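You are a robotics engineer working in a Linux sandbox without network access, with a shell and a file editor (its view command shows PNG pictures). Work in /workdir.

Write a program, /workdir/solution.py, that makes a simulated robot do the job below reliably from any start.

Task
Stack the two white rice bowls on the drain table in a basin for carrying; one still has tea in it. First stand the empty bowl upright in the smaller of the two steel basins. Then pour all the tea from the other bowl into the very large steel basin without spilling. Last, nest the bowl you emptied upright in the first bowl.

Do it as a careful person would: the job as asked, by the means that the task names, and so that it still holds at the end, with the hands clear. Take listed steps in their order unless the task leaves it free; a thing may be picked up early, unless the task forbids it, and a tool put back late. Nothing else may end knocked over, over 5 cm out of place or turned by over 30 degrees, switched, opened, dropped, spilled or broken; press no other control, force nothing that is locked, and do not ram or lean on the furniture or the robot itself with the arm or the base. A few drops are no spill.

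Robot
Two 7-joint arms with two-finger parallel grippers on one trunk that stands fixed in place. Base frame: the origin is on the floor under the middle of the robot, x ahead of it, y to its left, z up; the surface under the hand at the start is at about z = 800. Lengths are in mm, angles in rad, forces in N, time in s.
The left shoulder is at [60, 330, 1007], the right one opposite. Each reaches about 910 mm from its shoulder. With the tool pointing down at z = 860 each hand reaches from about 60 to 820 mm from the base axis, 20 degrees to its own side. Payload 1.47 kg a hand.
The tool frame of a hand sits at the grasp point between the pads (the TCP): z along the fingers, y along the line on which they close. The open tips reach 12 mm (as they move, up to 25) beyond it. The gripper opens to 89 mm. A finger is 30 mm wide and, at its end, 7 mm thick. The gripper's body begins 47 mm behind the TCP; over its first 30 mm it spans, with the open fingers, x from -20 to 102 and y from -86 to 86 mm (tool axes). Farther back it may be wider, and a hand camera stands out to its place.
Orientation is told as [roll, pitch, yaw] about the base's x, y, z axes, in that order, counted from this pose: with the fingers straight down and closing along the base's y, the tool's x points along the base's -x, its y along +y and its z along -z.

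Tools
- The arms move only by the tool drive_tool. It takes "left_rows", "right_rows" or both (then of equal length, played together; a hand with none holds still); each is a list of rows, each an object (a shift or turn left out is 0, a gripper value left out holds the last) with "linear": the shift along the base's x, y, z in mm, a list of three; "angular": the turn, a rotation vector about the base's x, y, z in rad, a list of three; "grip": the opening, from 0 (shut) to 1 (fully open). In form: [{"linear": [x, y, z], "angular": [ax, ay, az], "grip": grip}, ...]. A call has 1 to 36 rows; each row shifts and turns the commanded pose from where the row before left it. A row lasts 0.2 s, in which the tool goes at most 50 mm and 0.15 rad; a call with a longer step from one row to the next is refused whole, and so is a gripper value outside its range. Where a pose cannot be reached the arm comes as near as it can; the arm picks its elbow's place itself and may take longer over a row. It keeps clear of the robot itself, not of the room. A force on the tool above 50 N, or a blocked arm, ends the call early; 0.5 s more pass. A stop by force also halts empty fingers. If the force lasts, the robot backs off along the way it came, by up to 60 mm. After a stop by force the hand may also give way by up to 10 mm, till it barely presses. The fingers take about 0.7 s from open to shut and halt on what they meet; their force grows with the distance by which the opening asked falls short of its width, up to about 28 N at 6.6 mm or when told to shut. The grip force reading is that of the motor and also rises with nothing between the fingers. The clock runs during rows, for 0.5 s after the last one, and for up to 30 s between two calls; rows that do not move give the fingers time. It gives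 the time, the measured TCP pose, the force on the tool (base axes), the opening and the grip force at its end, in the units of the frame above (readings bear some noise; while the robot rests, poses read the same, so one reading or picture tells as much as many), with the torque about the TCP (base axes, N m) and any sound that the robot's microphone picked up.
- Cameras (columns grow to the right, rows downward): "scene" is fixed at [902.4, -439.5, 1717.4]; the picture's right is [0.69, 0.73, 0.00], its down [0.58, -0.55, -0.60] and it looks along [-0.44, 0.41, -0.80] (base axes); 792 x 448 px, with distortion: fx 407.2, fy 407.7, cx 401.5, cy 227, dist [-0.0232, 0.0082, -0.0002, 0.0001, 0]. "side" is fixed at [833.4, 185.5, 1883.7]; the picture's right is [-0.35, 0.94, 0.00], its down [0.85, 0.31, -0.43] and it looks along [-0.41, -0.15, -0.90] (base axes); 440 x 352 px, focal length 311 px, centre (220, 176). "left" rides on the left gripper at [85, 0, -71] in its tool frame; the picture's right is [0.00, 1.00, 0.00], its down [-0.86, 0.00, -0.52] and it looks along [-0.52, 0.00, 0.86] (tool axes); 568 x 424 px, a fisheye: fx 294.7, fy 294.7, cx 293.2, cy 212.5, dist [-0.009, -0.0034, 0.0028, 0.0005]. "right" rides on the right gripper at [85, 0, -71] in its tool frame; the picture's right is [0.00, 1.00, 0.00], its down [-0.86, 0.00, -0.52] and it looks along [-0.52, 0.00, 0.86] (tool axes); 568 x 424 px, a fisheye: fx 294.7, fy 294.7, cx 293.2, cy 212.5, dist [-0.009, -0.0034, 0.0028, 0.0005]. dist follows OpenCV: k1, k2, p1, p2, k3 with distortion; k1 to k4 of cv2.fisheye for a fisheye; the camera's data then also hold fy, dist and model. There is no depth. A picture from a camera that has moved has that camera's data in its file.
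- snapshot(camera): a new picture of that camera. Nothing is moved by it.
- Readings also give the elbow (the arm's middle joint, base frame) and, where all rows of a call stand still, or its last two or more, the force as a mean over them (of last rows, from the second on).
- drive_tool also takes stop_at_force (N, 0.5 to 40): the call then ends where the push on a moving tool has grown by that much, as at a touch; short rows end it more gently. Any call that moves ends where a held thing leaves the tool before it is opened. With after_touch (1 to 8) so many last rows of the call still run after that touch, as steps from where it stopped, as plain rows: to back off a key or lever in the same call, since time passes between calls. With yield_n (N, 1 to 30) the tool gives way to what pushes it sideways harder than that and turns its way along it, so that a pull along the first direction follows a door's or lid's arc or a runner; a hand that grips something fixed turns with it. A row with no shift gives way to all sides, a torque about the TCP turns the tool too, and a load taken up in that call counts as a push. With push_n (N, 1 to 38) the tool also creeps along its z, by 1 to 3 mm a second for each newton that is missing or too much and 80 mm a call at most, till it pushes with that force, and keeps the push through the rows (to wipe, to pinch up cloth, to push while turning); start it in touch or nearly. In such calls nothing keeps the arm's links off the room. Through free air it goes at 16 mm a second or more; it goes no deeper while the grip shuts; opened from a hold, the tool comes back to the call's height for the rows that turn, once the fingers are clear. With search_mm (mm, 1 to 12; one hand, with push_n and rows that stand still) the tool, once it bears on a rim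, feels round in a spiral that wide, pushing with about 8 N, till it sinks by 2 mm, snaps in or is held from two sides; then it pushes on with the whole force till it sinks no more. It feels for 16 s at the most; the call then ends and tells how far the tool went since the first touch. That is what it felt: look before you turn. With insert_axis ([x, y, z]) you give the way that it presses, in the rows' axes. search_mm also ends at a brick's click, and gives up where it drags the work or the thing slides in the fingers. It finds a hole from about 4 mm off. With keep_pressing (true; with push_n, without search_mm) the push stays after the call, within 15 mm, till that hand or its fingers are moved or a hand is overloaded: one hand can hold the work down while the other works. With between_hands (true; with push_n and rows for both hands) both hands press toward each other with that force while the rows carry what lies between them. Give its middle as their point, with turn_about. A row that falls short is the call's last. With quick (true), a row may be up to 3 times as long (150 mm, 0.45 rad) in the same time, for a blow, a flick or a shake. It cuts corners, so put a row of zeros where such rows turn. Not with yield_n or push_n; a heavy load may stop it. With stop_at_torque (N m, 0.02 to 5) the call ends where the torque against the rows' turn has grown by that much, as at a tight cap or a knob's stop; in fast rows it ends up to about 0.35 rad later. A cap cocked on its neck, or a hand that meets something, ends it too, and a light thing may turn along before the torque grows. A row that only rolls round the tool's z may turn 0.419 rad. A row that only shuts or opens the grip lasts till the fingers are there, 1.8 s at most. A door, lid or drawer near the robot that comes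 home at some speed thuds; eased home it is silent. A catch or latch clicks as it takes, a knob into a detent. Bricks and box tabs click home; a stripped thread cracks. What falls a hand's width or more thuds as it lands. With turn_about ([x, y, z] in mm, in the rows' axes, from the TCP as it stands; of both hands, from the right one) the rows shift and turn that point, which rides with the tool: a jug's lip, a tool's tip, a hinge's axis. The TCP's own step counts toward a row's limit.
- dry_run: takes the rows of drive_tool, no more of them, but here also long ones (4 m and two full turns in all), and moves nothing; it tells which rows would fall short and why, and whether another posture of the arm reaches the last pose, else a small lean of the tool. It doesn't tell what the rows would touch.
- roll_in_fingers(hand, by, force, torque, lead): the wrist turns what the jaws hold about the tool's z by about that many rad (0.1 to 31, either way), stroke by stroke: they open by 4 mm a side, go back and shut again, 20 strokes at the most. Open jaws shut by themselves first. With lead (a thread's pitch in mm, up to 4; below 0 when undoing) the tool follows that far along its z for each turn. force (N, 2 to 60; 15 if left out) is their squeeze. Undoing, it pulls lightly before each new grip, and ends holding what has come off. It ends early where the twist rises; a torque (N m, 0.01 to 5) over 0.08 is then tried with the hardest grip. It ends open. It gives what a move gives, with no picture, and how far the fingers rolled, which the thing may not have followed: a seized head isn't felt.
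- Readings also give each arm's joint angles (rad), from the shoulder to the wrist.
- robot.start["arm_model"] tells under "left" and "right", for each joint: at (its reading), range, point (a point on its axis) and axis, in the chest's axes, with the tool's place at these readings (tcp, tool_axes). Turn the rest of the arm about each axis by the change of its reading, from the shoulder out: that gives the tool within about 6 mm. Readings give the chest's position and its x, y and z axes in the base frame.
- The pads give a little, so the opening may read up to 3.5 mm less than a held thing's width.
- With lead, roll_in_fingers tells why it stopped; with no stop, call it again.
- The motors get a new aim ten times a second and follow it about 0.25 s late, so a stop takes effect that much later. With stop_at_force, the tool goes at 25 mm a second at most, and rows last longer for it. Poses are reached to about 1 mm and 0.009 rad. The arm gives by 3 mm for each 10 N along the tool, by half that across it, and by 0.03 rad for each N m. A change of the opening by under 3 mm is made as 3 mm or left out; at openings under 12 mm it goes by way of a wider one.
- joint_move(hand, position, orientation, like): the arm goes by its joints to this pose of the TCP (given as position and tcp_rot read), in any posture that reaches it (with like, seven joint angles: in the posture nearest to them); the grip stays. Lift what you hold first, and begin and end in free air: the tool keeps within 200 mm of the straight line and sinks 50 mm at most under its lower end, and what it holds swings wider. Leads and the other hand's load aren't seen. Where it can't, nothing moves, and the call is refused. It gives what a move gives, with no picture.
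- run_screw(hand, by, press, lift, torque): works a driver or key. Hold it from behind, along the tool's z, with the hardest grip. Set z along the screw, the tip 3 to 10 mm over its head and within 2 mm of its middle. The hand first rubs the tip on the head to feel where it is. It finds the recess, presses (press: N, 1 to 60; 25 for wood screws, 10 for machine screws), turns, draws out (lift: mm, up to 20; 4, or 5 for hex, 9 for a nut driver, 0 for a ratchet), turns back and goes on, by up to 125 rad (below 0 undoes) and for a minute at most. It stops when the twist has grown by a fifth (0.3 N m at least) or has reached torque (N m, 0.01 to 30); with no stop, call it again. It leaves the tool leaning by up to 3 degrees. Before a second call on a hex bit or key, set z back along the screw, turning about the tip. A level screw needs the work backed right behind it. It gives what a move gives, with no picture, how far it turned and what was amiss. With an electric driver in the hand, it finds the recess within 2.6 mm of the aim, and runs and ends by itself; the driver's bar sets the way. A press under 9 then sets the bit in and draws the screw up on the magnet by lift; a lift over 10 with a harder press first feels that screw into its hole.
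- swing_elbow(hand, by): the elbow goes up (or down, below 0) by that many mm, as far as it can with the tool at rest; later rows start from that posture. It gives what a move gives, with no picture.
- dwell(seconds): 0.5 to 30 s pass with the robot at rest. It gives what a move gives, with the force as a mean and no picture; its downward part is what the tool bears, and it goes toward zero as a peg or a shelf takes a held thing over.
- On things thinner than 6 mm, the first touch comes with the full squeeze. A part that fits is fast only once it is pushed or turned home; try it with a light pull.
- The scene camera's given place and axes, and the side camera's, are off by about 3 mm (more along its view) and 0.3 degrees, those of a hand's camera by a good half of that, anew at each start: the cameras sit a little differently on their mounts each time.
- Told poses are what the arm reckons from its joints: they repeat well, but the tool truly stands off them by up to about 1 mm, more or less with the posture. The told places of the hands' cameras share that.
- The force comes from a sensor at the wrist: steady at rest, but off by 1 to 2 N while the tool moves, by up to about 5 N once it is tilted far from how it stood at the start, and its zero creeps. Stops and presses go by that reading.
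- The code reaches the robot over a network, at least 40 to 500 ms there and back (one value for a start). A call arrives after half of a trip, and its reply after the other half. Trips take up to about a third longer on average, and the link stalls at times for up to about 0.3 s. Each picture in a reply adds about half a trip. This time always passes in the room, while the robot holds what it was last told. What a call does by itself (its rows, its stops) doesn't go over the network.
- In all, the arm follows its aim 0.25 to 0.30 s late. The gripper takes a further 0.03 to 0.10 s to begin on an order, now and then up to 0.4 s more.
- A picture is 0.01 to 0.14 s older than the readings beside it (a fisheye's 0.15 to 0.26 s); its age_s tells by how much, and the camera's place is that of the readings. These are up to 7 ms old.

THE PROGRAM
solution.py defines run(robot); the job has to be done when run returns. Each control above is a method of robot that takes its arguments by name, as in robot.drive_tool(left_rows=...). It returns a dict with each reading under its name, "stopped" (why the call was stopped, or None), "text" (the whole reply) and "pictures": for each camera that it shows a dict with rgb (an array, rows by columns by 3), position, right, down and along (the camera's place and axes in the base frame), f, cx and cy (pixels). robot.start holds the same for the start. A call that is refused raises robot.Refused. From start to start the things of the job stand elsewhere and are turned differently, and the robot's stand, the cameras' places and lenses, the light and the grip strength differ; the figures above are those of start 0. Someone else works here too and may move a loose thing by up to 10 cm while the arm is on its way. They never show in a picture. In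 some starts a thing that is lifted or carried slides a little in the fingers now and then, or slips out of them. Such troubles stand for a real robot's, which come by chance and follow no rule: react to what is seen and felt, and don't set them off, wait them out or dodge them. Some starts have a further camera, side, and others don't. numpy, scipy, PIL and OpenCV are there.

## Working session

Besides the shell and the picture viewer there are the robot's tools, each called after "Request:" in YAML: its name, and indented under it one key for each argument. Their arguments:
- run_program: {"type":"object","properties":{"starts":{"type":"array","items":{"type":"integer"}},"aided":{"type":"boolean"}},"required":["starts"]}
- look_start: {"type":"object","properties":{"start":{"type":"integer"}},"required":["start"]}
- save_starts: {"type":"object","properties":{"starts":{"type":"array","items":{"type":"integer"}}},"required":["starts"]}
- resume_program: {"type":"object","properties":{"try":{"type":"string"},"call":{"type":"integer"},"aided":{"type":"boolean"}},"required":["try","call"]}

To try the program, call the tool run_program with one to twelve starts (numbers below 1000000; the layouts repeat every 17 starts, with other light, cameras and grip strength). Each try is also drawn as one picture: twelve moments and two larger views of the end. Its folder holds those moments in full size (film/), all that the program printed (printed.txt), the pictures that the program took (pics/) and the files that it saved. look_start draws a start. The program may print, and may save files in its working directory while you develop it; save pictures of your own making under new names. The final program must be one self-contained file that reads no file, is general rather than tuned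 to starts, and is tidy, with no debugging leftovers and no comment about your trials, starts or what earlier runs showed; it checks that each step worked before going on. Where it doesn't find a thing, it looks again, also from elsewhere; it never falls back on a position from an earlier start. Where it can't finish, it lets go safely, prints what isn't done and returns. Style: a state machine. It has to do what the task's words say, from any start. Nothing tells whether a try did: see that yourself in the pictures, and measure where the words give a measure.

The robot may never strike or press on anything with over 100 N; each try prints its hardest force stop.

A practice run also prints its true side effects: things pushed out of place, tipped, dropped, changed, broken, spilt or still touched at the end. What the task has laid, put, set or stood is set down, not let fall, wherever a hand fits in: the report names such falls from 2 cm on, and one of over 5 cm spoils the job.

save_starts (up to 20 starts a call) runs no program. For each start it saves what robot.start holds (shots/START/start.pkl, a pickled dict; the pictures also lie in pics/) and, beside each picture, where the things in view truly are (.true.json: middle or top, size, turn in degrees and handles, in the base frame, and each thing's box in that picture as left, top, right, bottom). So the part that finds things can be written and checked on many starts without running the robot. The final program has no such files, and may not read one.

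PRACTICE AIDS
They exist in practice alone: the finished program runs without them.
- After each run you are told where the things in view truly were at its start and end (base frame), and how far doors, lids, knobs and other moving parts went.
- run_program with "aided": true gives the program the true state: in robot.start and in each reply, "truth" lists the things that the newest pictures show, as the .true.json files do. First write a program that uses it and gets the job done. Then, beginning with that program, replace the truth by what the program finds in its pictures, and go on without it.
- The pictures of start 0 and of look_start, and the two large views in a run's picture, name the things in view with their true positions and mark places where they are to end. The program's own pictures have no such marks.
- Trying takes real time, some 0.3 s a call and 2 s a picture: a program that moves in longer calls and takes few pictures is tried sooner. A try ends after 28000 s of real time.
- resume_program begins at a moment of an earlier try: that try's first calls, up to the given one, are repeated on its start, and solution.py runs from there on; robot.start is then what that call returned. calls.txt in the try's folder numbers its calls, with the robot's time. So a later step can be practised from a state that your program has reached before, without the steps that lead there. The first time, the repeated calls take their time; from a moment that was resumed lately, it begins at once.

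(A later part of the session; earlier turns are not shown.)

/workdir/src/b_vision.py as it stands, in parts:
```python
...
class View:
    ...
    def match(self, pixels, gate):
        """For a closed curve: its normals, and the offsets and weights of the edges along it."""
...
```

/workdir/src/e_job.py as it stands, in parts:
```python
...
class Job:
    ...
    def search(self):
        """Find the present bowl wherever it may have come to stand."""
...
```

Request:
run_program:
  starts: [1,2,3,4,5,6,7,8]
  aided: true

```text
start 1: the program ran to its end; ended at 176 s after 66 calls; force stops 0; side effects: none; picture: runs/006_start1/film.png
truly, at the start (base frame, mm): white rice bowl middle [681.0, -102.0, 795.0], turned 98.0 degrees; steel basin middle [421.0, 456.0, 829.0], turned 41.0 degrees; white rice bowl middle [758.0, 57.0, 795.0], turned -174.0 degrees; big steel basin middle [390.0, -90.0, 843.0], turned -90.0 degrees; bowl top [681.0, -102.0, 777.0], turned 98.0 degrees
truly, at the end (base frame, mm): white rice bowl middle [416.0, 462.0, 831.0], turned 128.0 degrees; steel basin middle [417.0, 459.0, 829.0], turned 41.0 degrees; white rice bowl middle [415.0, 459.0, 844.0], turned -87.0 degrees; big steel basin middle [390.0, -90.0, 843.0], turned -90.0 degrees; bowl top [416.0, 462.0, 813.0], turned 128.0 degrees
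Done: the tea is in the big basin and the bowls are stacked in the small one.

start 2: the program ran to its end; ended at 170 s after 69 calls; force stops 0; side effects: none; picture: runs/006_start2/film.png
truly, at the start (base frame, mm): white rice bowl middle [643.0, -158.0, 795.0], turned 135.0 degrees; steel basin middle [370.0, 193.0, 829.0], turned 55.0 degrees; white rice bowl middle [718.0, 41.0, 795.0], turned 117.0 degrees; big steel basin middle [340.0, -190.0, 843.0], turned -90.0 degrees; bowl top [643.0, -158.0, 777.0], turned 135.0 degrees
truly, at the end (base frame, mm): white rice bowl middle [371.0, 190.0, 831.0], turned 137.0 degrees; steel basin middle [369.0, 190.0, 829.0], turned 55.0 degrees; white rice bowl middle [370.0, 188.0, 844.0], turned 147.0 degrees; big steel basin middle [340.0, -190.0, 843.0], turned -90.0 degrees; bowl top [371.0, 190.0, 813.0], turned 137.0 degrees
Done: the tea is in the big basin and the bowls are stacked in the small one.

start 3: the program ran to its end; ended at 150 s after 64 calls; force stops 0; side effects: none; picture: runs/006_start3/film.png
truly, at the start (base frame, mm): white rice bowl middle [689.0, -78.0, 795.0], turned -79.0 degrees; steel basin middle [386.0, 229.0, 829.0], turned -1.0 degrees; white rice bowl middle [641.0, 113.0, 795.0], turned -116.0 degrees; big steel basin middle [340.0, -190.0, 843.0], turned -90.0 degrees; bowl top [689.0, -78.0, 777.0], turned -79.0 degrees
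truly, at the end (base frame, mm): white rice bowl middle [381.0, 225.0, 831.0], turned -41.0 degrees; steel basin middle [383.0, 225.0, 829.0], turned 0.0 degrees; white rice bowl middle [380.0, 223.0, 845.0], turned -96.0 degrees; big steel basin middle [340.0, -190.0, 843.0], turned -90.0 degrees; bowl top [381.0, 225.0, 813.0], turned -41.0 degrees
Done: the tea is in the big basin and the bowls are stacked in the small one.

start 4: the program ran to its end; ended at 169 s after 70 calls; force stops 0; side effects: none; picture: runs/006_start4/film.png
truly, at the start (base frame, mm): white rice bowl middle [631.0, -202.0, 795.0], turned 98.0 degrees; steel basin middle [418.0, 108.0, 829.0], turned 85.0 degrees; white rice bowl middle [747.0, 92.0, 795.0], turned -165.0 degrees; big steel basin middle [340.0, -190.0, 843.0], turned -90.0 degrees; bowl top [631.0, -202.0, 777.0], turned 98.0 degrees
truly, at the end (base frame, mm): white rice bowl middle [417.0, 107.0, 831.0], turned 139.0 degrees; steel basin middle [416.0, 106.0, 829.0], turned 85.0 degrees; white rice bowl middle [415.0, 105.0, 844.0], turned -146.0 degrees; big steel basin middle [340.0, -190.0, 843.0], turned -90.0 degrees; bowl top [417.0, 107.0, 813.0], turned 139.0 degrees
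Done: the tea is in the big basin and the bowls are stacked in the small one.

start 5: the program ran to its end; ended at 277 s after 171 calls; force stops 0; side effects: none; picture: runs/006_start5/film.png
truly, at the start (base frame, mm): white rice bowl middle [681.0, -102.0, 795.0], turned 98.0 degrees; steel basin middle [492.0, 212.0, 829.0], turned 81.0 degrees; white rice bowl middle [764.0, 82.0, 795.0], turned 99.0 degrees; big steel basin middle [390.0, -90.0, 843.0], turned -90.0 degrees; bowl top [681.0, -102.0, 777.0], turned 98.0 degrees
truly, at the end (base frame, mm): white rice bowl middle [487.0, 198.0, 831.0], turned 118.0 degrees; steel basin middle [488.0, 209.0, 829.0], turned 82.0 degrees; white rice bowl middle [487.0, 198.0, 840.0], turned 96.0 degrees; big steel basin middle [390.0, -90.0, 843.0], turned -90.0 degrees; bowl top [487.0, 198.0, 813.0], turned 118.0 degrees
The tea bowl does not stand as it should; taking it again. | The bowl has slid nearly out of the fingers; taking it again. | Done: the tea is in the big basin and the bowls are stacked in the small one.

start 6: the program ran to its end; ended at 165 s after 65 calls; force stops 0; side effects: none; picture: runs/006_start6/film.png
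truly, at the start (base frame, mm): white rice bowl middle [631.0, -152.0, 795.0], turned 98.0 degrees; steel basin middle [374.0, 191.0, 829.0], turned -48.0 degrees; white rice bowl middle [686.0, 109.0, 795.0], turned 162.0 degrees; big steel basin middle [340.0, -140.0, 843.0], turned -90.0 degrees; bowl top [631.0, -152.0, 777.0], turned 98.0 degrees
truly, at the end (base frame, mm): white rice bowl middle [371.0, 186.0, 831.0], turned 102.0 degrees; steel basin middle [372.0, 187.0, 829.0], turned -48.0 degrees; white rice bowl middle [371.0, 185.0, 843.0], turned -173.0 degrees; big steel basin middle [340.0, -140.0, 843.0], turned -90.0 degrees; bowl top [371.0, 186.0, 813.0], turned 102.0 degrees
Done: the tea is in the big basin and the bowls are stacked in the small one.

start 7: the program ran to its end; ended at 156 s after 80 calls; force stops 0; side effects: none; picture: runs/006_start7/film.png
truly, at the start (base frame, mm): white rice bowl middle [731.0, -252.0, 795.0], turned 98.0 degrees; steel basin middle [500.0, 147.0, 829.0], turned -105.0 degrees; white rice bowl middle [810.0, 38.0, 795.0], turned 13.0 degrees; big steel basin middle [440.0, -240.0, 843.0], turned -90.0 degrees; bowl top [731.0, -252.0, 777.0], turned 98.0 degrees
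truly, at the end (base frame, mm): white rice bowl middle [497.0, 143.0, 831.0], turned 103.0 degrees; steel basin middle [497.0, 144.0, 829.0], turned -104.0 degrees; white rice bowl middle [497.0, 143.0, 840.0], turned 36.0 degrees; big steel basin middle [440.0, -240.0, 843.0], turned -90.0 degrees; bowl top [497.0, 143.0, 813.0], turned 103.0 degrees
Done: the tea is in the big basin and the bowls are stacked in the small one.

start 8: the program ran to its end; ended at 159 s after 73 calls; force stops 0; side effects: none; picture: runs/006_start8/film.png
truly, at the start (base frame, mm): white rice bowl middle [731.0, -152.0, 795.0], turned 98.0 degrees; steel basin middle [469.0, 180.0, 829.0], turned -82.0 degrees; white rice bowl middle [729.0, 61.0, 795.0], turned 95.0 degrees; big steel basin middle [440.0, -140.0, 843.0], turned -90.0 degrees; bowl top [731.0, -152.0, 777.0], turned 98.0 degrees
truly, at the end (base frame, mm): white rice bowl middle [466.0, 176.0, 831.0], turned 93.0 degrees; steel basin middle [466.0, 177.0, 829.0], turned -82.0 degrees; white rice bowl middle [465.0, 174.0, 843.0], turned 110.0 degrees; big steel basin middle [440.0, -140.0, 843.0], turned -90.0 degrees; bowl top [466.0, 176.0, 813.0], turned 93.0 degrees
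Done: the tea is in the big basin and the bowls are stacked in the small one.
```

```bash
cd /workdir; cat > dev/brief.py <<'E'
import sys,re,glob
for d in sys.argv[1:]:
    L=open(d+'/trace.txt').read().split('\n'); out=[]; st=''
    for l in L:
        if re.match(r'[A-Z_]+ t=',l): out.append(l.split()[0][:4].replace('TO_','>'))
        m=re.search(r'held tip \[\s*(\S+)\s+(\S+)\s+(\S+)\s*\].* s(\S+) op (\S+) truedepth (\S+)',l)
        if m: out.append('%.0f/%s'%(-float(m[3]),m[6].split('.')[0])+('!' if float(m[4])<0.55 else ''))
        if 'None' in l and 'saw' in l: out.append('MISS')
    last=[l for l in L if ' true ' in l]
    print(d.split('/')[-1],' '.join(out),'||',re.sub(r' b\[.*','',last[-1].split('true')[1]) if last else '')
E
python3 dev/brief.py runs/006_*; sed -n '/^TO_SEAT t=1/,$p' runs/006_start5/trace.txt | cut -c1-140 | head -42
```

```text
006_start1 SURV APPR GRAS LIFT 16/17 >S 14/16 SET_ 16/17 INSP APPR GRAS LIFT 17/17 >B 18/17 POUR 17/17 MISS 18/17 17/17 17/16 19/17 18/16 >S 17/16 SET_ 18/17 INSP ||  w[416, 462, 831]/0 s[417, 459, 829]/0 w[415, 459, 844]/5
006_start2 SURV APPR GRAS LIFT 16/17 >S 13/16 SET_ 16/17 INSP APPR GRAS LIFT 17/17 >B 16/17 MISS 16/17 POUR 16/17 MISS 16/17 16/16 16/16 16/17 15/16 >S 15/17 SET_ 15/16 INSP ||  w[371, 190, 831]/0 s[369, 190, 829]/0 w[370, 188, 844]/5
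006_start3 SURV APPR GRAS LIFT 19/17 >S 18/17 SET_ 18/17 INSP APPR GRAS LIFT 18/16 >B 19/17 POUR 19/18 19/17 18/17 19/17 19/17 >S 18/17 SET_ 18/17 INSP ||  w[381, 225, 831]/0 s[383, 225, 829]/0 w[380, 223, 845]/5
006_start4 SURV APPR GRAS APPR GRAS LIFT 16/16 >S 16/16 SET_ 17/17 INSP APPR GRAS LIFT 17/17 >B 17/17 POUR 17/17 18/17 17/16 18/16 17/17 >S 17/17 SET_ 16/16 INSP ||  w[417, 107, 831]/0 s[416, 106, 829]/0 w[415, 105, 844]/5
006_start5 SURV APPR GRAS APPR GRAS APPR APPR GRAS LIFT 15/16 >S 16/17 SET_ 16/17 INSP APPR GRAS LIFT 24/20 >B 22/19 POUR 21/18 23/19 21/19 21/18 21/19 >S 21/19 SET_ 20/19 INSP MISS APPR GRAS MISS APPR GRAS MISS APPR GRAS MISS APPR GRAS MISS APPR GRAS MISS APPR GRAS MISS LIFT 5/4 PUT_ 8/5 APPR GRAS LIFT 9/7 >S 8/7 SET_ 8/7 INSP ||  w[487, 198, 831]/0 s[488, 209, 829]/0 w[487, 198, 840]/0
006_start6 SURV APPR GRAS LIFT 22/18 >S 20/17 SET_ 21/18 INSP APPR GRAS LIFT 22/19 >B 22/18 POUR 23/19 22/19 20/18 22/18 17/14 >S 14/11 SET_ 14/10 INSP ||  w[371, 186, 831]/0 s[372, 187, 829]/0 w[371, 185, 843]/2
006_start7 SURV APPR GRAS LIFT 12/15 >S 5/9 SET_ 5/8 MISS 5/9 INSP MISS APPR GRAS LIFT 14/17 >B 14/17 MISS 14/16 POUR 14/17 MISS 14/17 14/17 10/13 10/12 9/12 >S 9/13 SET_ 10/13 INSP MISS ||  w[497, 143, 831]/0 s[497, 144, 829]/0 w[497, 143, 840]/0
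006_start8 SURV APPR GRAS LIFT 22/20 >S 16/17 SET_ 17/18 MISS 17/18 INSP APPR GRAS LIFT 21/20 >B 15/15 POUR 15/16 MISS 15/16 15/13 15/14 10/12 11/12 >S 10/12 SET_ 8/12 MISS 9/12 INSP ||  w[466, 176, 831]/0 s[466, 177, 829]/0 w[465, 174, 843]/3
TO_SEAT t=149 #68 left
      #71 true w[488, 209, 831]/0 s[489, 209, 829]/0 w[485, 211, 935]/1 b[390, -90, 843]/0
    held tip [ 53.2   0.  -21.3] swing -0.4 wall 21.5 mid [487.7 212.7 936.8] tilt 0.9 s0.85 op 5.6 truedepth 19.5
    saw empty bowl 1 [489.2 209.1 854.5] tilt 0.0 s0.98
SET_DOWN t=154 #71 left
      #73 true w[488, 209, 831]/0 s[489, 209, 829]/0 w[486, 208, 886]/1 b[390, -90, 843]/0
    held tip [ 54.2   0.1 -20.5] swing 0.0 wall 21.2 mid [490.  209.5 887. ] tilt 0.7 s0.89 op 5.6 truedepth 19.6
    saw empty bowl 1 [491.5 208.8 854.5] tilt 0.0 s0.65
      #74 drive_tool left 161.0 [430.9, 226.1, 882.3] F [-1.0, 0.2, 0.6] op 5.6 ["stopped in row 15 (left hand): the force on the tool chang
INSPECT t=165 #76 left
      #79 true w[489, 209, 831]/0 s[489, 209, 829]/0 w[489, 209, 840]/0 b[390, -90, 843]/0
    saw small basin 1 [491.6 211.5 857. ] tilt 0.0 s0.79
    saw tea bowl 1 None
    saw tea bowl 3 [492.5 201.4 880. ] tilt 0.0 s0.79
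The tea bowl does not stand as it should; taking it again.
APPROACH t=168 #83 left
    saw tea bowl 1 [481.9 208.8 880. ] tilt 0.0 s0.64
GRASP t=174 #86 left
    saw tea bowl 1 None
    saw tea bowl 3 [491.  201.4 880. ] tilt 0.0 s0.84
APPROACH t=179 #92 left
    saw tea bowl 1 [482.9 201.7 880. ] tilt 0.0 s0.64
GRASP t=182 #95 left
    saw tea bowl 1 None
    saw tea bowl 3 [490.4 200.8 880. ] tilt 0.0 s0.83
APPROACH t=187 #101 left
    saw tea bowl 1 [482.  201.2 880. ] tilt 0.0 s0.64
GRASP t=190 #104 left
    saw tea bowl 1 None
    saw tea bowl 3 [490.9 201.4 880. ] tilt 0.0 s0.83
APPROACH t=195 #110 left
    saw tea bowl 1 [483.1 209.4 880. ] tilt 0.0 s0.64
GRASP t=198 #113 left
    saw tea bowl 1 None
    saw tea bowl 3 [489.7 200.8 880. ] tilt 0.0 s0.82
APPROACH t=204 #119 left
    saw tea bowl 1 [483.2 201.8 880. ] tilt 0.0 s0.65
GRASP t=207 #122 left
    saw tea bowl 1 None
    saw tea bowl 3 [490.5 201.3 880. ] tilt 0.0 s0.83
APPROACH t=212 #128 left
    saw tea bowl 1 [484.1 202.5 880. ] tilt 0.0 s0.66
```

```bash
cd /workdir && cat src/a_head.py src/b_vision.py
```

```text
"""Stack two rice bowls in the small steel basin, pouring the second one's tea into the big basin.

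Bowls and basins are found as rings of known size in the pictures. A bowl is pinched by its
wall, its seat in the fingers is measured after every move, and the hand, the side of the pinch
and the way of pouring are chosen with a model of the arms. `Job` is the state machine.
Lengths are in mm and angles in rad, in the base frame unless said otherwise.
"""
import math
from collections import namedtuple
from enum import Enum, auto

import cv2
import numpy as np
from scipy import ndimage, signal, spatial
from scipy.spatial.transform import Rotation

Shape = namedtuple("Shape", "radius height")      # of the rim, and of the rim above the foot
Pose = namedtuple("Pose", "at axes")              # a place, and a frame's axes as columns
Ring = namedtuple("Ring", "centre normal radius support")

BOWL, SMALL, BIG = Shape(60.4, 52.0), Shape(91.0, 57.0), Shape(148.0, 86.0)
BOWL_PROFILE = ((61, 1), (55, -22), (44, -38), (25, -52))     # outer radius, height over the rim
TABLE_Z, DRAIN_Z = 800.0, 768.0
BASIN_FLOOR = 4.0             # a basin's floor over the table
NEST_RISE = 13.0              # a nested bowl's rim over the lower bowl's
WORK_AREA = ((120.0, 1050.0), (-600.0, 700.0))
SURVEY_PLACES = ((680.0, 80.0, DRAIN_Z), (680.0, -150.0, DRAIN_Z), (400.0, 280.0, TABLE_Z), (400.0, -150.0, TABLE_Z))
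CARRY_Z = TABLE_Z + BIG.height + BOWL.height + 25     # a carried bowl's rim

WALL_LEAN = math.radians(21)  # of a bowl's wall, where it is pinched
PINCH_RADIUS, PINCH_DEPTH = 58.0, 19.0
FINGER_TIP = 24.5             # beyond the TCP, fingers nearly shut
FULL_OPENING, STRADDLE_OPENING, RELEASE_OPENING = 89.0, 30.0, 17.0
POUR_TILT = math.radians(100)

ROW_TIME = 0.2
FREE_SPEED, CARRY_SPEED, TEA_SPEED, CAREFUL_SPEED, POUR_SPEED = 200.0, 130.0, 100.0, 65.0, 45.0     # mm/s

UP = np.array([0.0, 0.0, 1.0])
FINGERS_DOWN = np.diag([-1.0, 1.0, -1.0])
HANDS = ("left", "right")


class Trouble(Exception):
    """A step did not work out."""


# ---------------------------------------------------------------- geometry

def norm(vector):
    return float(np.linalg.norm(vector))


def turn(axis, angle):
    """The rotation about a unit axis."""
    x, y, z = axis
    c, s = math.cos(angle), math.sin(angle)
    k = 1 - c
    return np.array([[c + x * x * k, x * y * k - z * s, x * z * k + y * s],
                     [y * x * k + z * s, c + y * y * k, y * z * k - x * s],
                     [z * x * k - y * s, z * y * k + x * s, c + z * z * k]])


def rotation_vector(matrix):
    return cv2.Rodrigues(matrix)[0].ravel()


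def rotation_matrix(vector):
    return cv2.Rodrigues(np.asarray(vector, float))[0]


def heading(azimuth):
    return np.array([math.cos(azimuth), math.sin(azimuth), 0.0])


def azimuth_of(vector):
    return math.atan2(vector[1], vector[0])


def tilt_of(normal):
    return math.acos(min(1.0, normal[2]))


def gap(a, b):
    """The level distance between two places."""
    return norm((a - b)[:2])


def align(a, b):
    """The least rotation that takes unit vector a to b."""
    axis = np.cross(a, b)
    return np.eye(3) if norm(axis) < 1e-9 else turn(axis / norm(axis), math.atan2(norm(axis), a @ b))


def compose(outer, inner):
    return Pose(outer.at + outer.axes @ inner.at, outer.axes @ inner.axes)


def inverse(pose):
    return Pose(-pose.axes.T @ pose.at, pose.axes.T)


def shifted(pose, shift):
    return Pose(pose.at + shift, pose.axes)


def circle(centre, normal, radius, count):
    angles = np.linspace(0, 2 * math.pi, count, endpoint=False)
    flat = np.c_[np.cos(angles), np.sin(angles), np.zeros(count)]
    return centre + radius * flat @ align(UP, normal).T


def bowl_pose(centre, azimuth, normal=UP):
    """A bowl's frame: at the middle of its rim, z out of its mouth, x to the pinched side."""
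    return Pose(centre, align(UP, normal) @ turn(UP, azimuth))


def pinch(side, lean):
    """The tool's pose in a bowl's frame; side (1 or -1) puts the camera to one side or the other."""
    z = -np.array([math.sin(WALL_LEAN), 0.0, math.cos(WALL_LEAN)])
    y = side * np.array([math.cos(WALL_LEAN), 0.0, -math.sin(WALL_LEAN)])
    axes = np.c_[np.cross(y, z), y, z] @ turn((0, 1, 0), lean)
    pad = np.array([PINCH_RADIUS, 0.0, 0.0]) + z * (PINCH_DEPTH - 10)
    return Pose(pad - axes[:, 2] * (FINGER_TIP - 10), axes)


def box(xs, ys, zs):
    return np.array([(x, y, z) for x in xs for y in ys for z in zs], float)


def finger_parts(opening):
    """The corners of the fingers' tips, backs and links, in the tool's frame."""
    half = opening / 2
    return [box((-width, width), (side * (half + inner), side * (half + outer)), zs)
            for side in (1, -1)
            for width, inner, outer, zs in ((15, 0, 8, (-5, 25)), (15, 0, 19, (-30, 3)), (18, 5, 42, (-60, -28)))]


# ---------------------------------------------------------------- vision

class View:
    """One picture with its camera, its thin edges, and the part of it that the hand hides."""

    def __init__(self, picture):
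        self.rgb = np.asarray(picture["rgb"])
        self.origin = np.array(picture["position"], float)
        self.axes = np.array([picture["right"], picture["down"], picture["along"]], float)
        self.focal = np.array([picture["f"], picture.get("fy", picture["f"])], float)
        self.middle = np.array([picture["cx"], picture["cy"]], float)
        self.fisheye = picture.get("model") == "fisheye"
        self.dist = np.array(picture.get("dist", np.zeros(5)), float)
        self.hidden = np.zeros(self.rgb.shape[:2], np.uint8)
        self._find_edges()

    def _find_edges(self):
        smooth = cv2.GaussianBlur(np.sqrt(self.rgb.astype(np.float32) + 4), (0, 0), 0.8)
        smooth -= 0.7 * cv2.GaussianBlur(smooth, (0, 0), 2.4)
        gx, gy = cv2.Scharr(smooth, cv2.CV_32F, 1, 0), cv2.Scharr(smooth, cv2.CV_32F, 0, 1)
        tensor = cv2.GaussianBlur(np.dstack([(gx * gx - gy * gy).sum(2), 2 * (gx * gy).sum(2)]), (0, 0), 0.7)
        size = np.sqrt(np.hypot(tensor[..., 0], tensor[..., 1]))
        angle = np.arctan2(tensor[..., 1], tensor[..., 0]) / 2
        nx, ny = np.cos(angle), np.sin(angle)
        rows, cols = np.indices(size.shape, dtype=np.float32)
        ahead = cv2.remap(size, cols + nx, rows + ny, cv2.INTER_LINEAR)
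        behind = cv2.remap(size, cols - nx, rows - ny, cv2.INTER_LINEAR)
        grain = 2 * np.median(size) + 1e-3
        crest = (size > ahead) & (size >= behind) & (size > 0.6 * grain)
        crest[:3] = crest[-3:] = crest[:, :3] = crest[:, -3:] = False
        size, ahead, behind = size[crest], ahead[crest], behind[crest]
        self.edge_normals = np.c_[nx[crest], ny[crest]]
        offset = 0.5 * (ahead - behind) / (2 * size - ahead - behind + 1e-9)
        self.edges = np.c_[cols[crest], rows[crest]] + self.edge_normals * offset[:, None]
        self.edge_weights = size ** 2 / (size ** 2 + grain ** 2)
        self.tree = spatial.cKDTree(self.edges)

    def _fisheye_gain(self, angle):
        return 1 + sum(k * angle ** (2 * n + 2) for n, k in enumerate(self.dist))

    def project(self, points):
        x, y, z = np.moveaxis((points - self.origin) @ self.axes.T, -1, 0)
        if self.fisheye:
            off_axis = np.hypot(x, y) + 1e-9
            angle = np.arctan2(off_axis, z)
            scale = angle * self._fisheye_gain(np.minimum(angle, 1.4)) / off_axis
            a, b = x * scale, y * scale
        else:
            k1, k2, p1, p2, k3 = self.dist
            a, b = x / np.maximum(z, 1), y / np.maximum(z, 1)
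            r2 = np.minimum(a * a + b * b, 2.5)
            scale = 1 + r2 * (k1 + r2 * (k2 + r2 * k3))
            a, b = (a * scale + 2 * p1 * a * b + p2 * (r2 + 2 * a * a),
                    b * scale + 2 * p2 * a * b + p1 * (r2 + 2 * b * b))
        return np.stack([a, b], -1) * self.focal + self.middle

    def rays(self, pixels):
        flat = (pixels - self.middle) / self.focal
        if self.fisheye:
            angle = radius = np.linalg.norm(flat, axis=1) + 1e-9
            for _ in range(5):
                angle = radius / self._fisheye_gain(angle)
            rays = np.c_[flat * (np.sin(angle) / radius)[:, None], np.cos(angle)]
        else:
            rays = np.c_[cv2.undistortPoints(flat[:, None], np.eye(3), self.dist)[:, 0], np.ones(len(flat))]
        return rays @ self.axes

    def index(self, pixels):
        """Row and column indices of pixels, kept within the picture."""
        height, width = self.hidden.shape
        whole = np.rint(pixels).astype(int)
        return np.clip(whole[..., 1], 0, height - 1), np.clip(whole[..., 0], 0, width - 1)

    def shows(self, pixels):
        inside = np.all((pixels > 3) & (pixels < np.array(self.hidden.shape[::-1]) - 4), axis=-1)
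        return inside & (self.hidden[self.index(pixels)] == 0)

    def hide(self, points):
        """Disregard what lies behind the hull of these points."""
        hull = cv2.convexHull(np.rint(self.project(points)).astype(np.int32))
        cv2.fillConvexPoly(self.hidden, hull, 1)
        cv2.polylines(self.hidden, [hull], True, 1, 5)

    def ring_votes(self, radius, height, xs, ys):
        """For each place of a grid: how much of a level ring around it is drawn by edges."""
        cell = xs[1] - xs[0]
        used = self.shows(self.edges)
        along = self.edge_normals[used] @ [[0, 0.5], [-0.5, 0]]
        first, second = self.rays(self.edges[used] - along), self.rays(self.edges[used] + along)
        downward = (first[:, 2] < -0.15) & (second[:, 2] < -0.15)
        first, second = (((ray[:, 0] + 1j * ray[:, 1]) * (height - self.origin[2]) / ray[:, 2]
                          + complex(*self.origin[:2])) for ray in (first[downward], second[downward]))
        stroke = second - first
        weights = self.edge_weights[used][downward] * np.minimum(abs(stroke), 8) / cell
        border = int(radius / cell) + 4
        shape = (len(ys) + 2 * border, len(xs) + 2 * border)
        places = (first + stroke * np.array([[1], [3], [5]]) / 6 - complex(xs[0], ys[0])) / cell
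        rows, cols = np.rint(places.imag).astype(int) + border, np.rint(places.real).astype(int) + border
        inside = (rows >= 0) & (rows < shape[0]) & (cols >= 0) & (cols < shape[1])
        steps = np.arange(-border, border + 1) * cell
        offsets = steps + 1j * steps[:, None]
        ring = np.exp(-0.5 * ((abs(offsets) - radius) / 1.5) ** 2) * cell / (2 * math.pi * radius)
        votes = 0
        for order, share in ((2, 0.32), (4, 0.26), (6, 0.22)):     # harmonics of the edge's direction
            field = np.zeros(shape, complex)
            values = np.tile(weights * (1j * stroke / abs(stroke)) ** order / 3, (3, 1))
            np.add.at(field, (rows[inside], cols[inside]), values[inside])
            kernel = ring * np.exp(-1j * order * np.angle(offsets))
            votes = votes + share * signal.fftconvolve(field, kernel, "valid").real
        return votes

    def match(self, pixels, gate):
        """For a closed curve: its normals, and the offsets and weights of the edges along it."""
        tangents = np.roll(pixels, -1, 0) - np.roll(pixels, 1, 0)
        normals = tangents @ [[0, 1], [-1, 0]] / (np.linalg.norm(tangents, axis=1)[:, None] + 1e-9)
        distances, near = self.tree.query(pixels, 10)
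        offsets = np.einsum("ijk,ik->ij", self.edges[near] - pixels[:, None], normals)
        agreement = np.einsum("ijk,ik->ij", self.edge_normals[near], normals) ** 2
        weights = (self.edge_weights[near] * agreement ** 12 * np.exp(-0.5 * (offsets / gate) ** 2)
                   * (distances < abs(offsets) + 1.5) * self.shows(pixels)[:, None])
        best = np.arange(len(pixels)), weights.argmax(1)
        return normals, offsets[best], weights[best]

    def fit_ring(self, centre, normal, radius, free=False):
        """Fit a ring to the edges near it: shifted level only or, if free, also lifted and tipped.

        Its support is the share of its visible part that lies on edges."""
        def moved(step):
            step = np.r_[step, np.zeros(5 - len(step))]
            axes = align(UP, normal)
            return centre + step[:3], axes @ rotation_matrix([*step[3:] / radius, 0]) @ UP

        def pixels_of(step):
            return self.project(circle(*moved(step), radius, 120))

        step = np.zeros(5 if free else 2)
        for gate in (2.5, 2.5, 1.8, 1.8, 1.2, 1.2, 0.9, 0.9):
            pixels = pixels_of(step)
            normals, offsets, weights = self.match(pixels, gate)
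            slopes = np.array([((pixels_of(step + unit) - pixels) * normals).sum(1) for unit in np.eye(len(step))])
            step = step + np.linalg.solve((slopes * weights) @ slopes.T + 0.3 * np.eye(len(step)),
                                          (slopes * weights) @ offsets)
        pixels = pixels_of(step)
        seen = max(self.shows(pixels).sum(), 0.45 * len(pixels))
        return Ring(*moved(step), radius, float(self.match(pixels, 0.9)[2].sum() / seen))

    def ring_scores(self, rings):
        """How well each of many closed curves (curve, point, xyz) lies on edges, roughly."""
        blank = np.ones(self.hidden.shape, bool)
        numbers = np.zeros(self.hidden.shape, int)
        strong = np.flatnonzero(self.edge_weights > 0.5)
        blank[self.index(self.edges[strong])], numbers[self.index(self.edges[strong])] = False, strong
        distances, nearest = ndimage.distance_transform_edt(blank, return_indices=True)
        pixels = self.project(rings)
        tangents = np.roll(pixels, -1, 1) - np.roll(pixels, 1, 1)
        tangents /= np.linalg.norm(tangents, axis=2)[..., None] + 1e-9
        at = self.index(pixels)
        across = (self.edge_normals[numbers[tuple(nearest)][at]] * tangents).sum(2)
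        return (np.exp(-0.5 * (distances[at] / 2.5) ** 2) * (1 - across ** 2) ** 12 * self.shows(pixels)).mean(1)

    def brownness(self, ring):
        """How much redder a bowl's bottom looks than its wall; None where that is out of sight."""
        def tint(points):
            rays = self.origin - points
            exits = points + rays * (((ring.centre - points) @ ring.normal) / (rays @ ring.normal))[:, None]
            pixels = self.project(points)
            pixels = pixels[self.shows(pixels) & (np.linalg.norm(exits - ring.centre, axis=1) < 55)]
            colours = self.rgb[self.index(pixels)].astype(float) + 3
            return np.log(colours[:, 0] / colours[:, 2])

        bottom = tint(np.vstack([circle(ring.centre - ring.normal * depth, ring.normal, radius, 24)
                                 for depth in (32, 40) for radius in (6, 14, 22)]))
        wall = tint(circle(ring.centre - ring.normal * 7, ring.normal, 53, 60))
        if len(bottom) < 15 or len(wall) < 10:
            return None
        return float(np.percentile(bottom, 70) - np.median(wall))


def find_rings(views, radius, height, area, avoid=(), most=3):
    """Level rings in an area, the likeliest first, none centred within the rings to avoid."""
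    xs, ys = (np.arange(low, high, 2.0) for low, high in area)
    middle = np.array([xs.mean(), ys.mean(), height])
    errors = [3 + 0.01 * norm(view.origin - middle) for view in views]
    maps = [view.ring_votes(radius, height, xs, ys) for view in views]
    fused = sum(np.maximum(ndimage.maximum_filter(votes, int(0.7 * error) | 1), 0)
                for votes, error in zip(maps, errors))
    for ring in avoid:
        fused[np.hypot(xs - ring.centre[0], ys[:, None] - ring.centre[1]) < ring.radius + 20] = -1
    rings = []
    for _ in range(most):
        row, col = np.unravel_index(fused.argmax(), fused.shape)
        if fused[row, col] < 0.1 * len(views):
            break
        distances = np.hypot(xs - xs[col], ys[:, None] - ys[row])
        fits = []
        for view, votes, error in zip(views, maps, errors):
            i, j = np.unravel_index(np.where(distances < error, votes, -1).argmax(), votes.shape)
            fits.append(view.fit_ring(np.array([xs[j], ys[i], height]), UP, radius))
        weights = np.array([(fit.support ** 2 / error) ** 2 + 1e-12 for fit, error in zip(fits, errors)])
        centre = weights @ np.array([fit.centre for fit in fits]) / weights.sum()
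        rings.append(Ring(centre, UP, radius, float(np.mean(sorted(fit.support for fit in fits)[-2:]))))
        fused[distances < radius] = -1
    return rings


def around(place, reach):
    return [(value - reach, value + reach) for value in place[:2]]


def holds_tea(views, ring):
    values = [value for value in (view.brownness(ring) for view in views) if value is not None]
    return bool(values) and float(np.mean(values)) > 0.35


def find_held_bowl(view, tool, hold):
    """The rim of the bowl between the fingers, which may have slid out or swung since it was pinched."""
    rim = circle(np.zeros(3), UP, BOWL.radius, 40)
    bowl = inverse(hold)
    pad = np.array([0.0, 0.0, FINGER_TIP - 10])
    rings, poses = [], []
    for swing in np.arange(-0.6, 0.61, 0.03):
        for droop in np.arange(-0.3, 0.31, 0.025):
            axes = turn((0, 1, 0), swing) @ turn((1, 0, 0), droop)
            for slide in np.arange(-8, 17, 2.0):
                at = pad + axes @ (bowl.at - pad + UP * slide)
                poses.append(compose(tool, Pose(at, axes @ bowl.axes)))
                rings.append(poses[-1].at + rim @ poses[-1].axes.T)
    best = np.argsort(-view.ring_scores(np.array(rings)))[:6]
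    fits = [view.fit_ring(poses[i].at, poses[i].axes[:, 2], BOWL.radius, free=True) for i in best]
    return max(fits, key=lambda fit: fit.support)
```

```bash
cd /workdir && cat src/c_plan.py src/d_body.py
```

```text
# ---------------------------------------------------------------- paths and planning
# A path is a function from 0..1 to a Pose.

Option = namedtuple("Option", "hold azimuth paths cost")      # one way to do one leg of a bowl's trip
Obstacle = namedtuple("Obstacle", "centre radius")            # an upright cylinder; centre is its top's

HAND_POINTS = np.vstack([box((-18, 18), (-57, 57), (-30,)),
                         box((-38, 0, 38), (-55, -20, 20, 55), (-55, -85, -115)),
                         box((70, 102), (-25, 25), (-50, -80, -105))])
LINK_RADIUS = 55.0
CAMERA_IN_TOOL = np.array([85.0, 0.0, -71.0])


def yaw_between(a, b):
    change = b.axes @ a.axes.T
    return math.atan2(change[1, 0] - change[0, 1], change[0, 0] + change[1, 1])


def line(a, b, long_way=False):
    """The straight path between two poses; it turns about the vertical the short or the long way."""
    yaw = yaw_between(a, b)
    rest = rotation_vector(turn(UP, -yaw) @ b.axes @ a.axes.T)
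    if long_way:
        yaw -= math.copysign(2 * math.pi, yaw)
    return lambda t: Pose(a.at + (b.at - a.at) * t, turn(UP, yaw * t) @ rotation_matrix(rest * t) @ a.axes)


def lines(a, b):
    return [line(a, b)] + ([line(a, b, True)] if abs(yaw_between(a, b)) > 1.2 else [])


def carrying(path, hold):
    """The tool's path that takes the bowl it holds along a path."""
    return lambda t: compose(path(t), hold)


def part_of(path, begin, end):
    return lambda t: path(begin + (end - begin) * t)


def steps_for(path, shift, angle):
    """How many even steps of at most this shift and angle the path takes."""
    poses = [path(t) for t in np.linspace(0, 1, 9)]
    return max(1, math.ceil(8 * max(max(norm(b.at - a.at) / shift, norm(rotation_vector(b.axes @ a.axes.T)) / angle)
                                    for a, b in zip(poses, poses[1:]))))


def waypoints(paths, shift=50, angle=0.2):
    return [path(t) for path in paths for t in np.linspace(0, 1, steps_for(path, shift, angle) + 1)[1:]]


def backed_off(bowl, distance):
    """The bowl's frame drawn back along the pinched wall: how the fingers come and go."""
    return shifted(bowl, bowl.axes @ [math.sin(WALL_LEAN), 0, math.cos(WALL_LEAN)] * distance)


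def lifting(bowl):
    """A bowl's path up to the carrying height, where it is level and a little nearer the hand."""
    azimuth = azimuth_of(bowl.axes[:, 0])
    rise = line(bowl, bowl_pose(np.r_[bowl.at[:2], CARRY_Z], azimuth))
    return lambda t: shifted(rise(t), heading(azimuth) * 25 * t ** 3)


def pouring(basin, azimuth, tilt=POUR_TILT):
    """A bowl's path as it tips away from the hand, its lip low over the middle of the basin."""
    ahead = -heading(azimuth)

    def path(t):
        axes = turn(np.cross(UP, ahead), tilt * t) @ turn(UP, azimuth)
        lip = basin + ahead * (40 - 60 * t) + UP * (14 - 36 * t)
        return Pose(lip + axes[:, 0] * BOWL.radius, axes)
    return path


def clearance(points, obstacles, floor):
    least = points[:, 2].min() - floor
    for centre, radius in obstacles:
        beside = np.linalg.norm(points[:, :2] - centre[:2], axis=1) - radius
        least = min(least, np.maximum(beside, points[:, 2] - centre[2]).min())
    return least


class Arm:
    """A model of one arm that, like the real one, follows the tool with the least joint motion."""

    def __init__(self, start, hand):
        model = start["arm_model"][hand]
        chest = Pose(np.array(start["chest position"], float), np.array(start["chest axes"], float).T)
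        self.home = np.array(model["at"])
        self.low, self.high = np.array(model["range"]).T
        self.points = chest.at + np.array(model["point"]) @ chest.axes.T
        self.axes = np.array(model["axis"]) @ chest.axes.T
        self.axes /= np.linalg.norm(self.axes, axis=1)[:, None]
        tool_axes = Rotation.from_matrix(np.array(model["tool_axes"]).T).as_matrix()
        self.tool = compose(chest, Pose(np.array(model["tcp"]), tool_axes))
        self.shoulder = self.points[0]
        self.reach = max(norm(self.forward(np.r_[0, 0, 0, bend, 0, 0, 0])[1][4] - self.shoulder)
                         for bend in np.linspace(self.low[3], self.high[3], 60))

    def forward(self, joints):
        """The tool's pose, and a point and the axis of each joint."""
        rotation, shift = np.eye(3), np.zeros(3)
        points, axes = np.empty((7, 3)), np.empty((7, 3))
        for n, angle in enumerate(joints - self.home):
            points[n], axes[n] = rotation @ self.points[n] + shift, rotation @ self.axes[n]
            rotation = rotation @ turn(self.axes[n], angle)
            shift = points[n] - rotation @ self.points[n]
        return compose(Pose(shift, rotation), self.tool), points, axes

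    def follow(self, joints, paths, obstacles):
        """The cost of some paths (infinite where they can't be followed), and the joints after them."""
        worst, travel = np.ones(6), 0.0
        for goal in waypoints(paths):
            before = joints
            for attempt in range(4):
                tool, points, axes = self.forward(joints)
                error = np.r_[(goal.at - tool.at) / 300, rotation_vector(goal.axes @ tool.axes.T)]
                if attempt and abs(error).max() < 0.006:
                    break
                jacobian = np.vstack([np.cross(axes, tool.at - points).T / 300, axes.T])
                joints = joints + jacobian.T @ np.linalg.solve(jacobian @ jacobian.T + 1e-3 * np.eye(6), error)
            links = np.array([points[3], (points[3] + points[4]) / 2, points[4], points[6],
                              goal.at - goal.axes[:, 2] * 170])
            margins = (2 - abs(error).max() / 0.01,
                       (self.reach - 4 - norm(points[4] - self.shoulder)) / 40,
                       (np.minimum(joints - self.low, self.high - joints).min() - 0.05) / 0.35,
                       (0.9 - abs(joints - before).max()) / 0.45,
                       (clearance(goal.at + HAND_POINTS @ goal.axes.T, obstacles, TABLE_Z + 15) - 3) / 15,
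                       (clearance(links, obstacles, TABLE_Z) - LINK_RADIUS) / 30)
            worst = np.minimum(worst, margins)
            if worst.min() < 0:
                return math.inf, joints
            travel += norm(joints - before)
        return float(((1 - worst) ** 2).sum()) + 0.02 * travel, joints

    def rank(self, joints, options, obstacles):
        """The options that can be followed, the best first, as (cost, joints after, option)."""
        rated = [(*self.follow(joints, option.paths, obstacles), option) for option in options]
        return sorted(((cost + option.cost, after, option) for cost, after, option in rated if cost < math.inf),
                      key=lambda entry: entry[0])

    def picks(self, tool, ring, obstacles):
        """Ways to go to a bowl, pinch it and lift it."""
        around_bowl = [other for other in obstacles if gap(other.centre, ring.centre) > other.radius]
        fingers = np.vstack(finger_parts(STRADDLE_OPENING))
        for offset in (0, -0.35, 0.35, -0.7, 0.7, -1.1, 1.1, -1.5, 1.5):
            azimuth = azimuth_of(self.shoulder - ring.centre) + offset
            bowl = bowl_pose(ring.centre, azimuth, ring.normal)
            for side in (1, -1):
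                for lean in (0, 0.3, 0.6) if offset else (0,):
                    hold = pinch(side, math.copysign(lean, offset * side))
                    grasp, hover = compose(bowl, hold), compose(backed_off(bowl, 115), hold)
                    if (clearance(grasp.at + HAND_POINTS @ grasp.axes.T, obstacles, TABLE_Z + 15) < 3
                            or clearance(grasp.at + fingers @ grasp.axes.T, around_bowl, DRAIN_Z) < 3):
                        continue
                    for path in lines(tool, hover):
                        yield Option(hold, azimuth, [path, line(hover, grasp), carrying(lifting(bowl), hold)],
                                     0.1 * abs(offset) + 1.2 * lean)

    def pours(self, tool, hold, basin):
        """Ways to take the held bowl over a basin, tip it out and bring it back up."""
        bowl = compose(tool, inverse(hold))
        for azimuth in np.arange(0, 2 * math.pi, math.pi / 8):
            tipping = pouring(basin, azimuth)
            over = bowl_pose(np.r_[tipping(0).at[:2], CARRY_Z], azimuth)
            for path in lines(bowl, over):
                legs = [path, line(over, tipping(0)), tipping, part_of(tipping, 1, 0), line(tipping(0), over)]
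                yield Option(hold, azimuth, [carrying(leg, hold) for leg in legs], 0.0)

    def settings(self, tool, hold, seat):
        """Ways to take the held bowl over a seat, lower it and draw the hand back."""
        bowl = compose(tool, inverse(hold))
        for offset in (0, -0.4, 0.4, -0.8, 0.8, -1.2, 1.2, -1.7, 1.7):
            azimuth = azimuth_of(self.shoulder - seat) + offset
            over, down = bowl_pose(np.r_[seat[:2], CARRY_Z], azimuth), bowl_pose(seat, azimuth)
            for path in lines(bowl, over):
                legs = [path, line(over, down), line(down, backed_off(down, 50))]
                yield Option(hold, azimuth, [carrying(leg, hold) for leg in legs], 0.05 * abs(offset))

    def lookouts(self, tool, place, height):
        """Ways to put the hand's camera at a height over a place, the fingers out of its sight."""
        for offset in np.arange(-math.pi, math.pi, math.pi / 4):
            azimuth = azimuth_of(place - self.shoulder) + offset
            for lean in (0.0, 0.4):
                axes = turn(UP, azimuth) @ turn((0, 1, 0), -lean) @ FINGERS_DOWN
                camera = place + UP * height - heading(azimuth) * height * math.tan(0.3 + lean)
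                for path in lines(tool, Pose(camera - axes @ CAMERA_IN_TOOL, axes)):
                    yield Option(None, azimuth, [path], lean)

    def parkings(self, tool):
        """Ways to a place of rest, high up and out to the arm's own side."""
        place = self.shoulder + [210, math.copysign(210, self.shoulder[1]), 190]
        for yaw in np.arange(0, 2 * math.pi, math.pi / 4):
            for path in lines(tool, Pose(place, turn(UP, yaw) @ FINGERS_DOWN)):
                yield Option(None, yaw, [path], 0.0)

    def plan(self, joints, tool, legs, obstacles, wanted=4):
        """Options for the first of some legs that let the others follow, by the cost of the whole.

        A leg makes its options from the tool's pose and its hold on the bowl."""
        def cost_of_rest(joints, option, rest):
            if not rest:
                return 0.0
            for cost, after, following in self.rank(joints, rest[0](option.paths[-1](1), option.hold), obstacles)[:4]:
                cost += cost_of_rest(after, following, rest[1:])
                if cost < math.inf:
                    return cost
            return math.inf

        found = []
        for cost, after, option in self.rank(joints, legs[0](tool, None), obstacles)[:30]:
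            cost += cost_of_rest(after, option, legs[1:])
            if cost < math.inf:
                found.append((cost, option))
                if len(found) >= wanted:
                    break
        return sorted(found, key=lambda entry: entry[0])


# ---------------------------------------------------------------- the robot's controls

class Body:
    """Moves, grips and pictures, and the newest readings."""

    def __init__(self, robot):
        self.robot, self.reading = robot, robot.start
        self.fixed_cameras = [name for name in robot.start["pictures"] if name not in HANDS]

    def tool(self, hand):
        axes = Rotation.from_euler("xyz", self.reading[f"{hand}_tcp_rot"]).as_matrix() @ FINGERS_DOWN
        return Pose(np.array(self.reading[f"{hand}_position"], float), axes)

    def joints(self, hand):
        return np.array(self.reading[f"{hand}_joint angles"], float)

    def opening(self, hand):
        return self.reading[f"{hand}_opening"]

    def _rows(self, hand, poses):
        return [{"linear": (b.at - a.at).tolist(), "angular": rotation_vector(b.axes @ a.axes.T).tolist()}
                for a, b in zip([self.tool(hand)] + poses, poses)]

    def _drive(self, hand, rows, **options):
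        try:
            self.reading = self.robot.drive_tool(**{f"{hand}_rows": rows}, **options)
        except self.robot.Refused as refusal:
            raise Trouble(f"a move was refused ({refusal})") from refusal
        return self.reading["stopped"]

    def reaches(self, hand, paths):
        rows = self._rows(hand, waypoints(paths, 150, 0.4))[:36]
        try:
            return "fall short" not in self.robot.dry_run(**{f"{hand}_rows": rows})["text"]
        except self.robot.Refused:
            return False

    def move(self, hand, path, speed, opening=None):
        """Go along a path, easing in and out; speed is the peak in mm/s, with 300 mm for a rad."""
        shift = speed * ROW_TIME / 1.5
        count = max(2, steps_for(path, shift, shift / 300))
        calls = math.ceil(count / 36)
        ramp = np.linspace(0, 1, math.ceil(count / calls) + 1)[1:]
        for call in range(calls):
            rows = self._rows(hand, [path((call + t * t * (3 - 2 * t)) / calls) for t in ramp])
            if opening is not None:
                rows[0]["grip"] = opening / FULL_OPENING
            stopped = self._drive(hand, rows)
            if stopped:
                raise Trouble(f"the {hand} hand was stopped ({stopped})")
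        goal, tool = path(1), self.tool(hand)
        if norm(goal.at - tool.at) > 10 or norm(rotation_vector(goal.axes @ tool.axes.T)) > 0.08:
            raise Trouble(f"the {hand} hand fell short of its goal")

    def feel(self, hand, goal, force):
        """Creep toward a pose until something is touched; tells whether something was."""
        path = line(self.tool(hand), goal)
        count = min(36, steps_for(path, 2.5, 0.02))
        rows = self._rows(hand, [path(t) for t in np.linspace(0, 1, count + 1)[1:]])
        return bool(self._drive(hand, rows, stop_at_force=force))

    def grip(self, hand, opening):
        self._drive(hand, [{"grip": opening / FULL_OPENING}, {}, {}])

    def wait(self, seconds):
        self.reading = self.robot.dwell(seconds=seconds)

    def view(self, camera, picture=None):
        """A camera's view, from a new picture unless one is given."""
        view = View(picture or self.robot.snapshot(camera=camera)["pictures"][camera])
        if camera in HANDS:
            tool = self.tool(camera)
            for part in finger_parts(self.opening(camera)) + [box((-38, 38), (-58, 58), (-70, -47))]:
                view.hide(tool.at + part @ tool.axes.T)
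        return view
```

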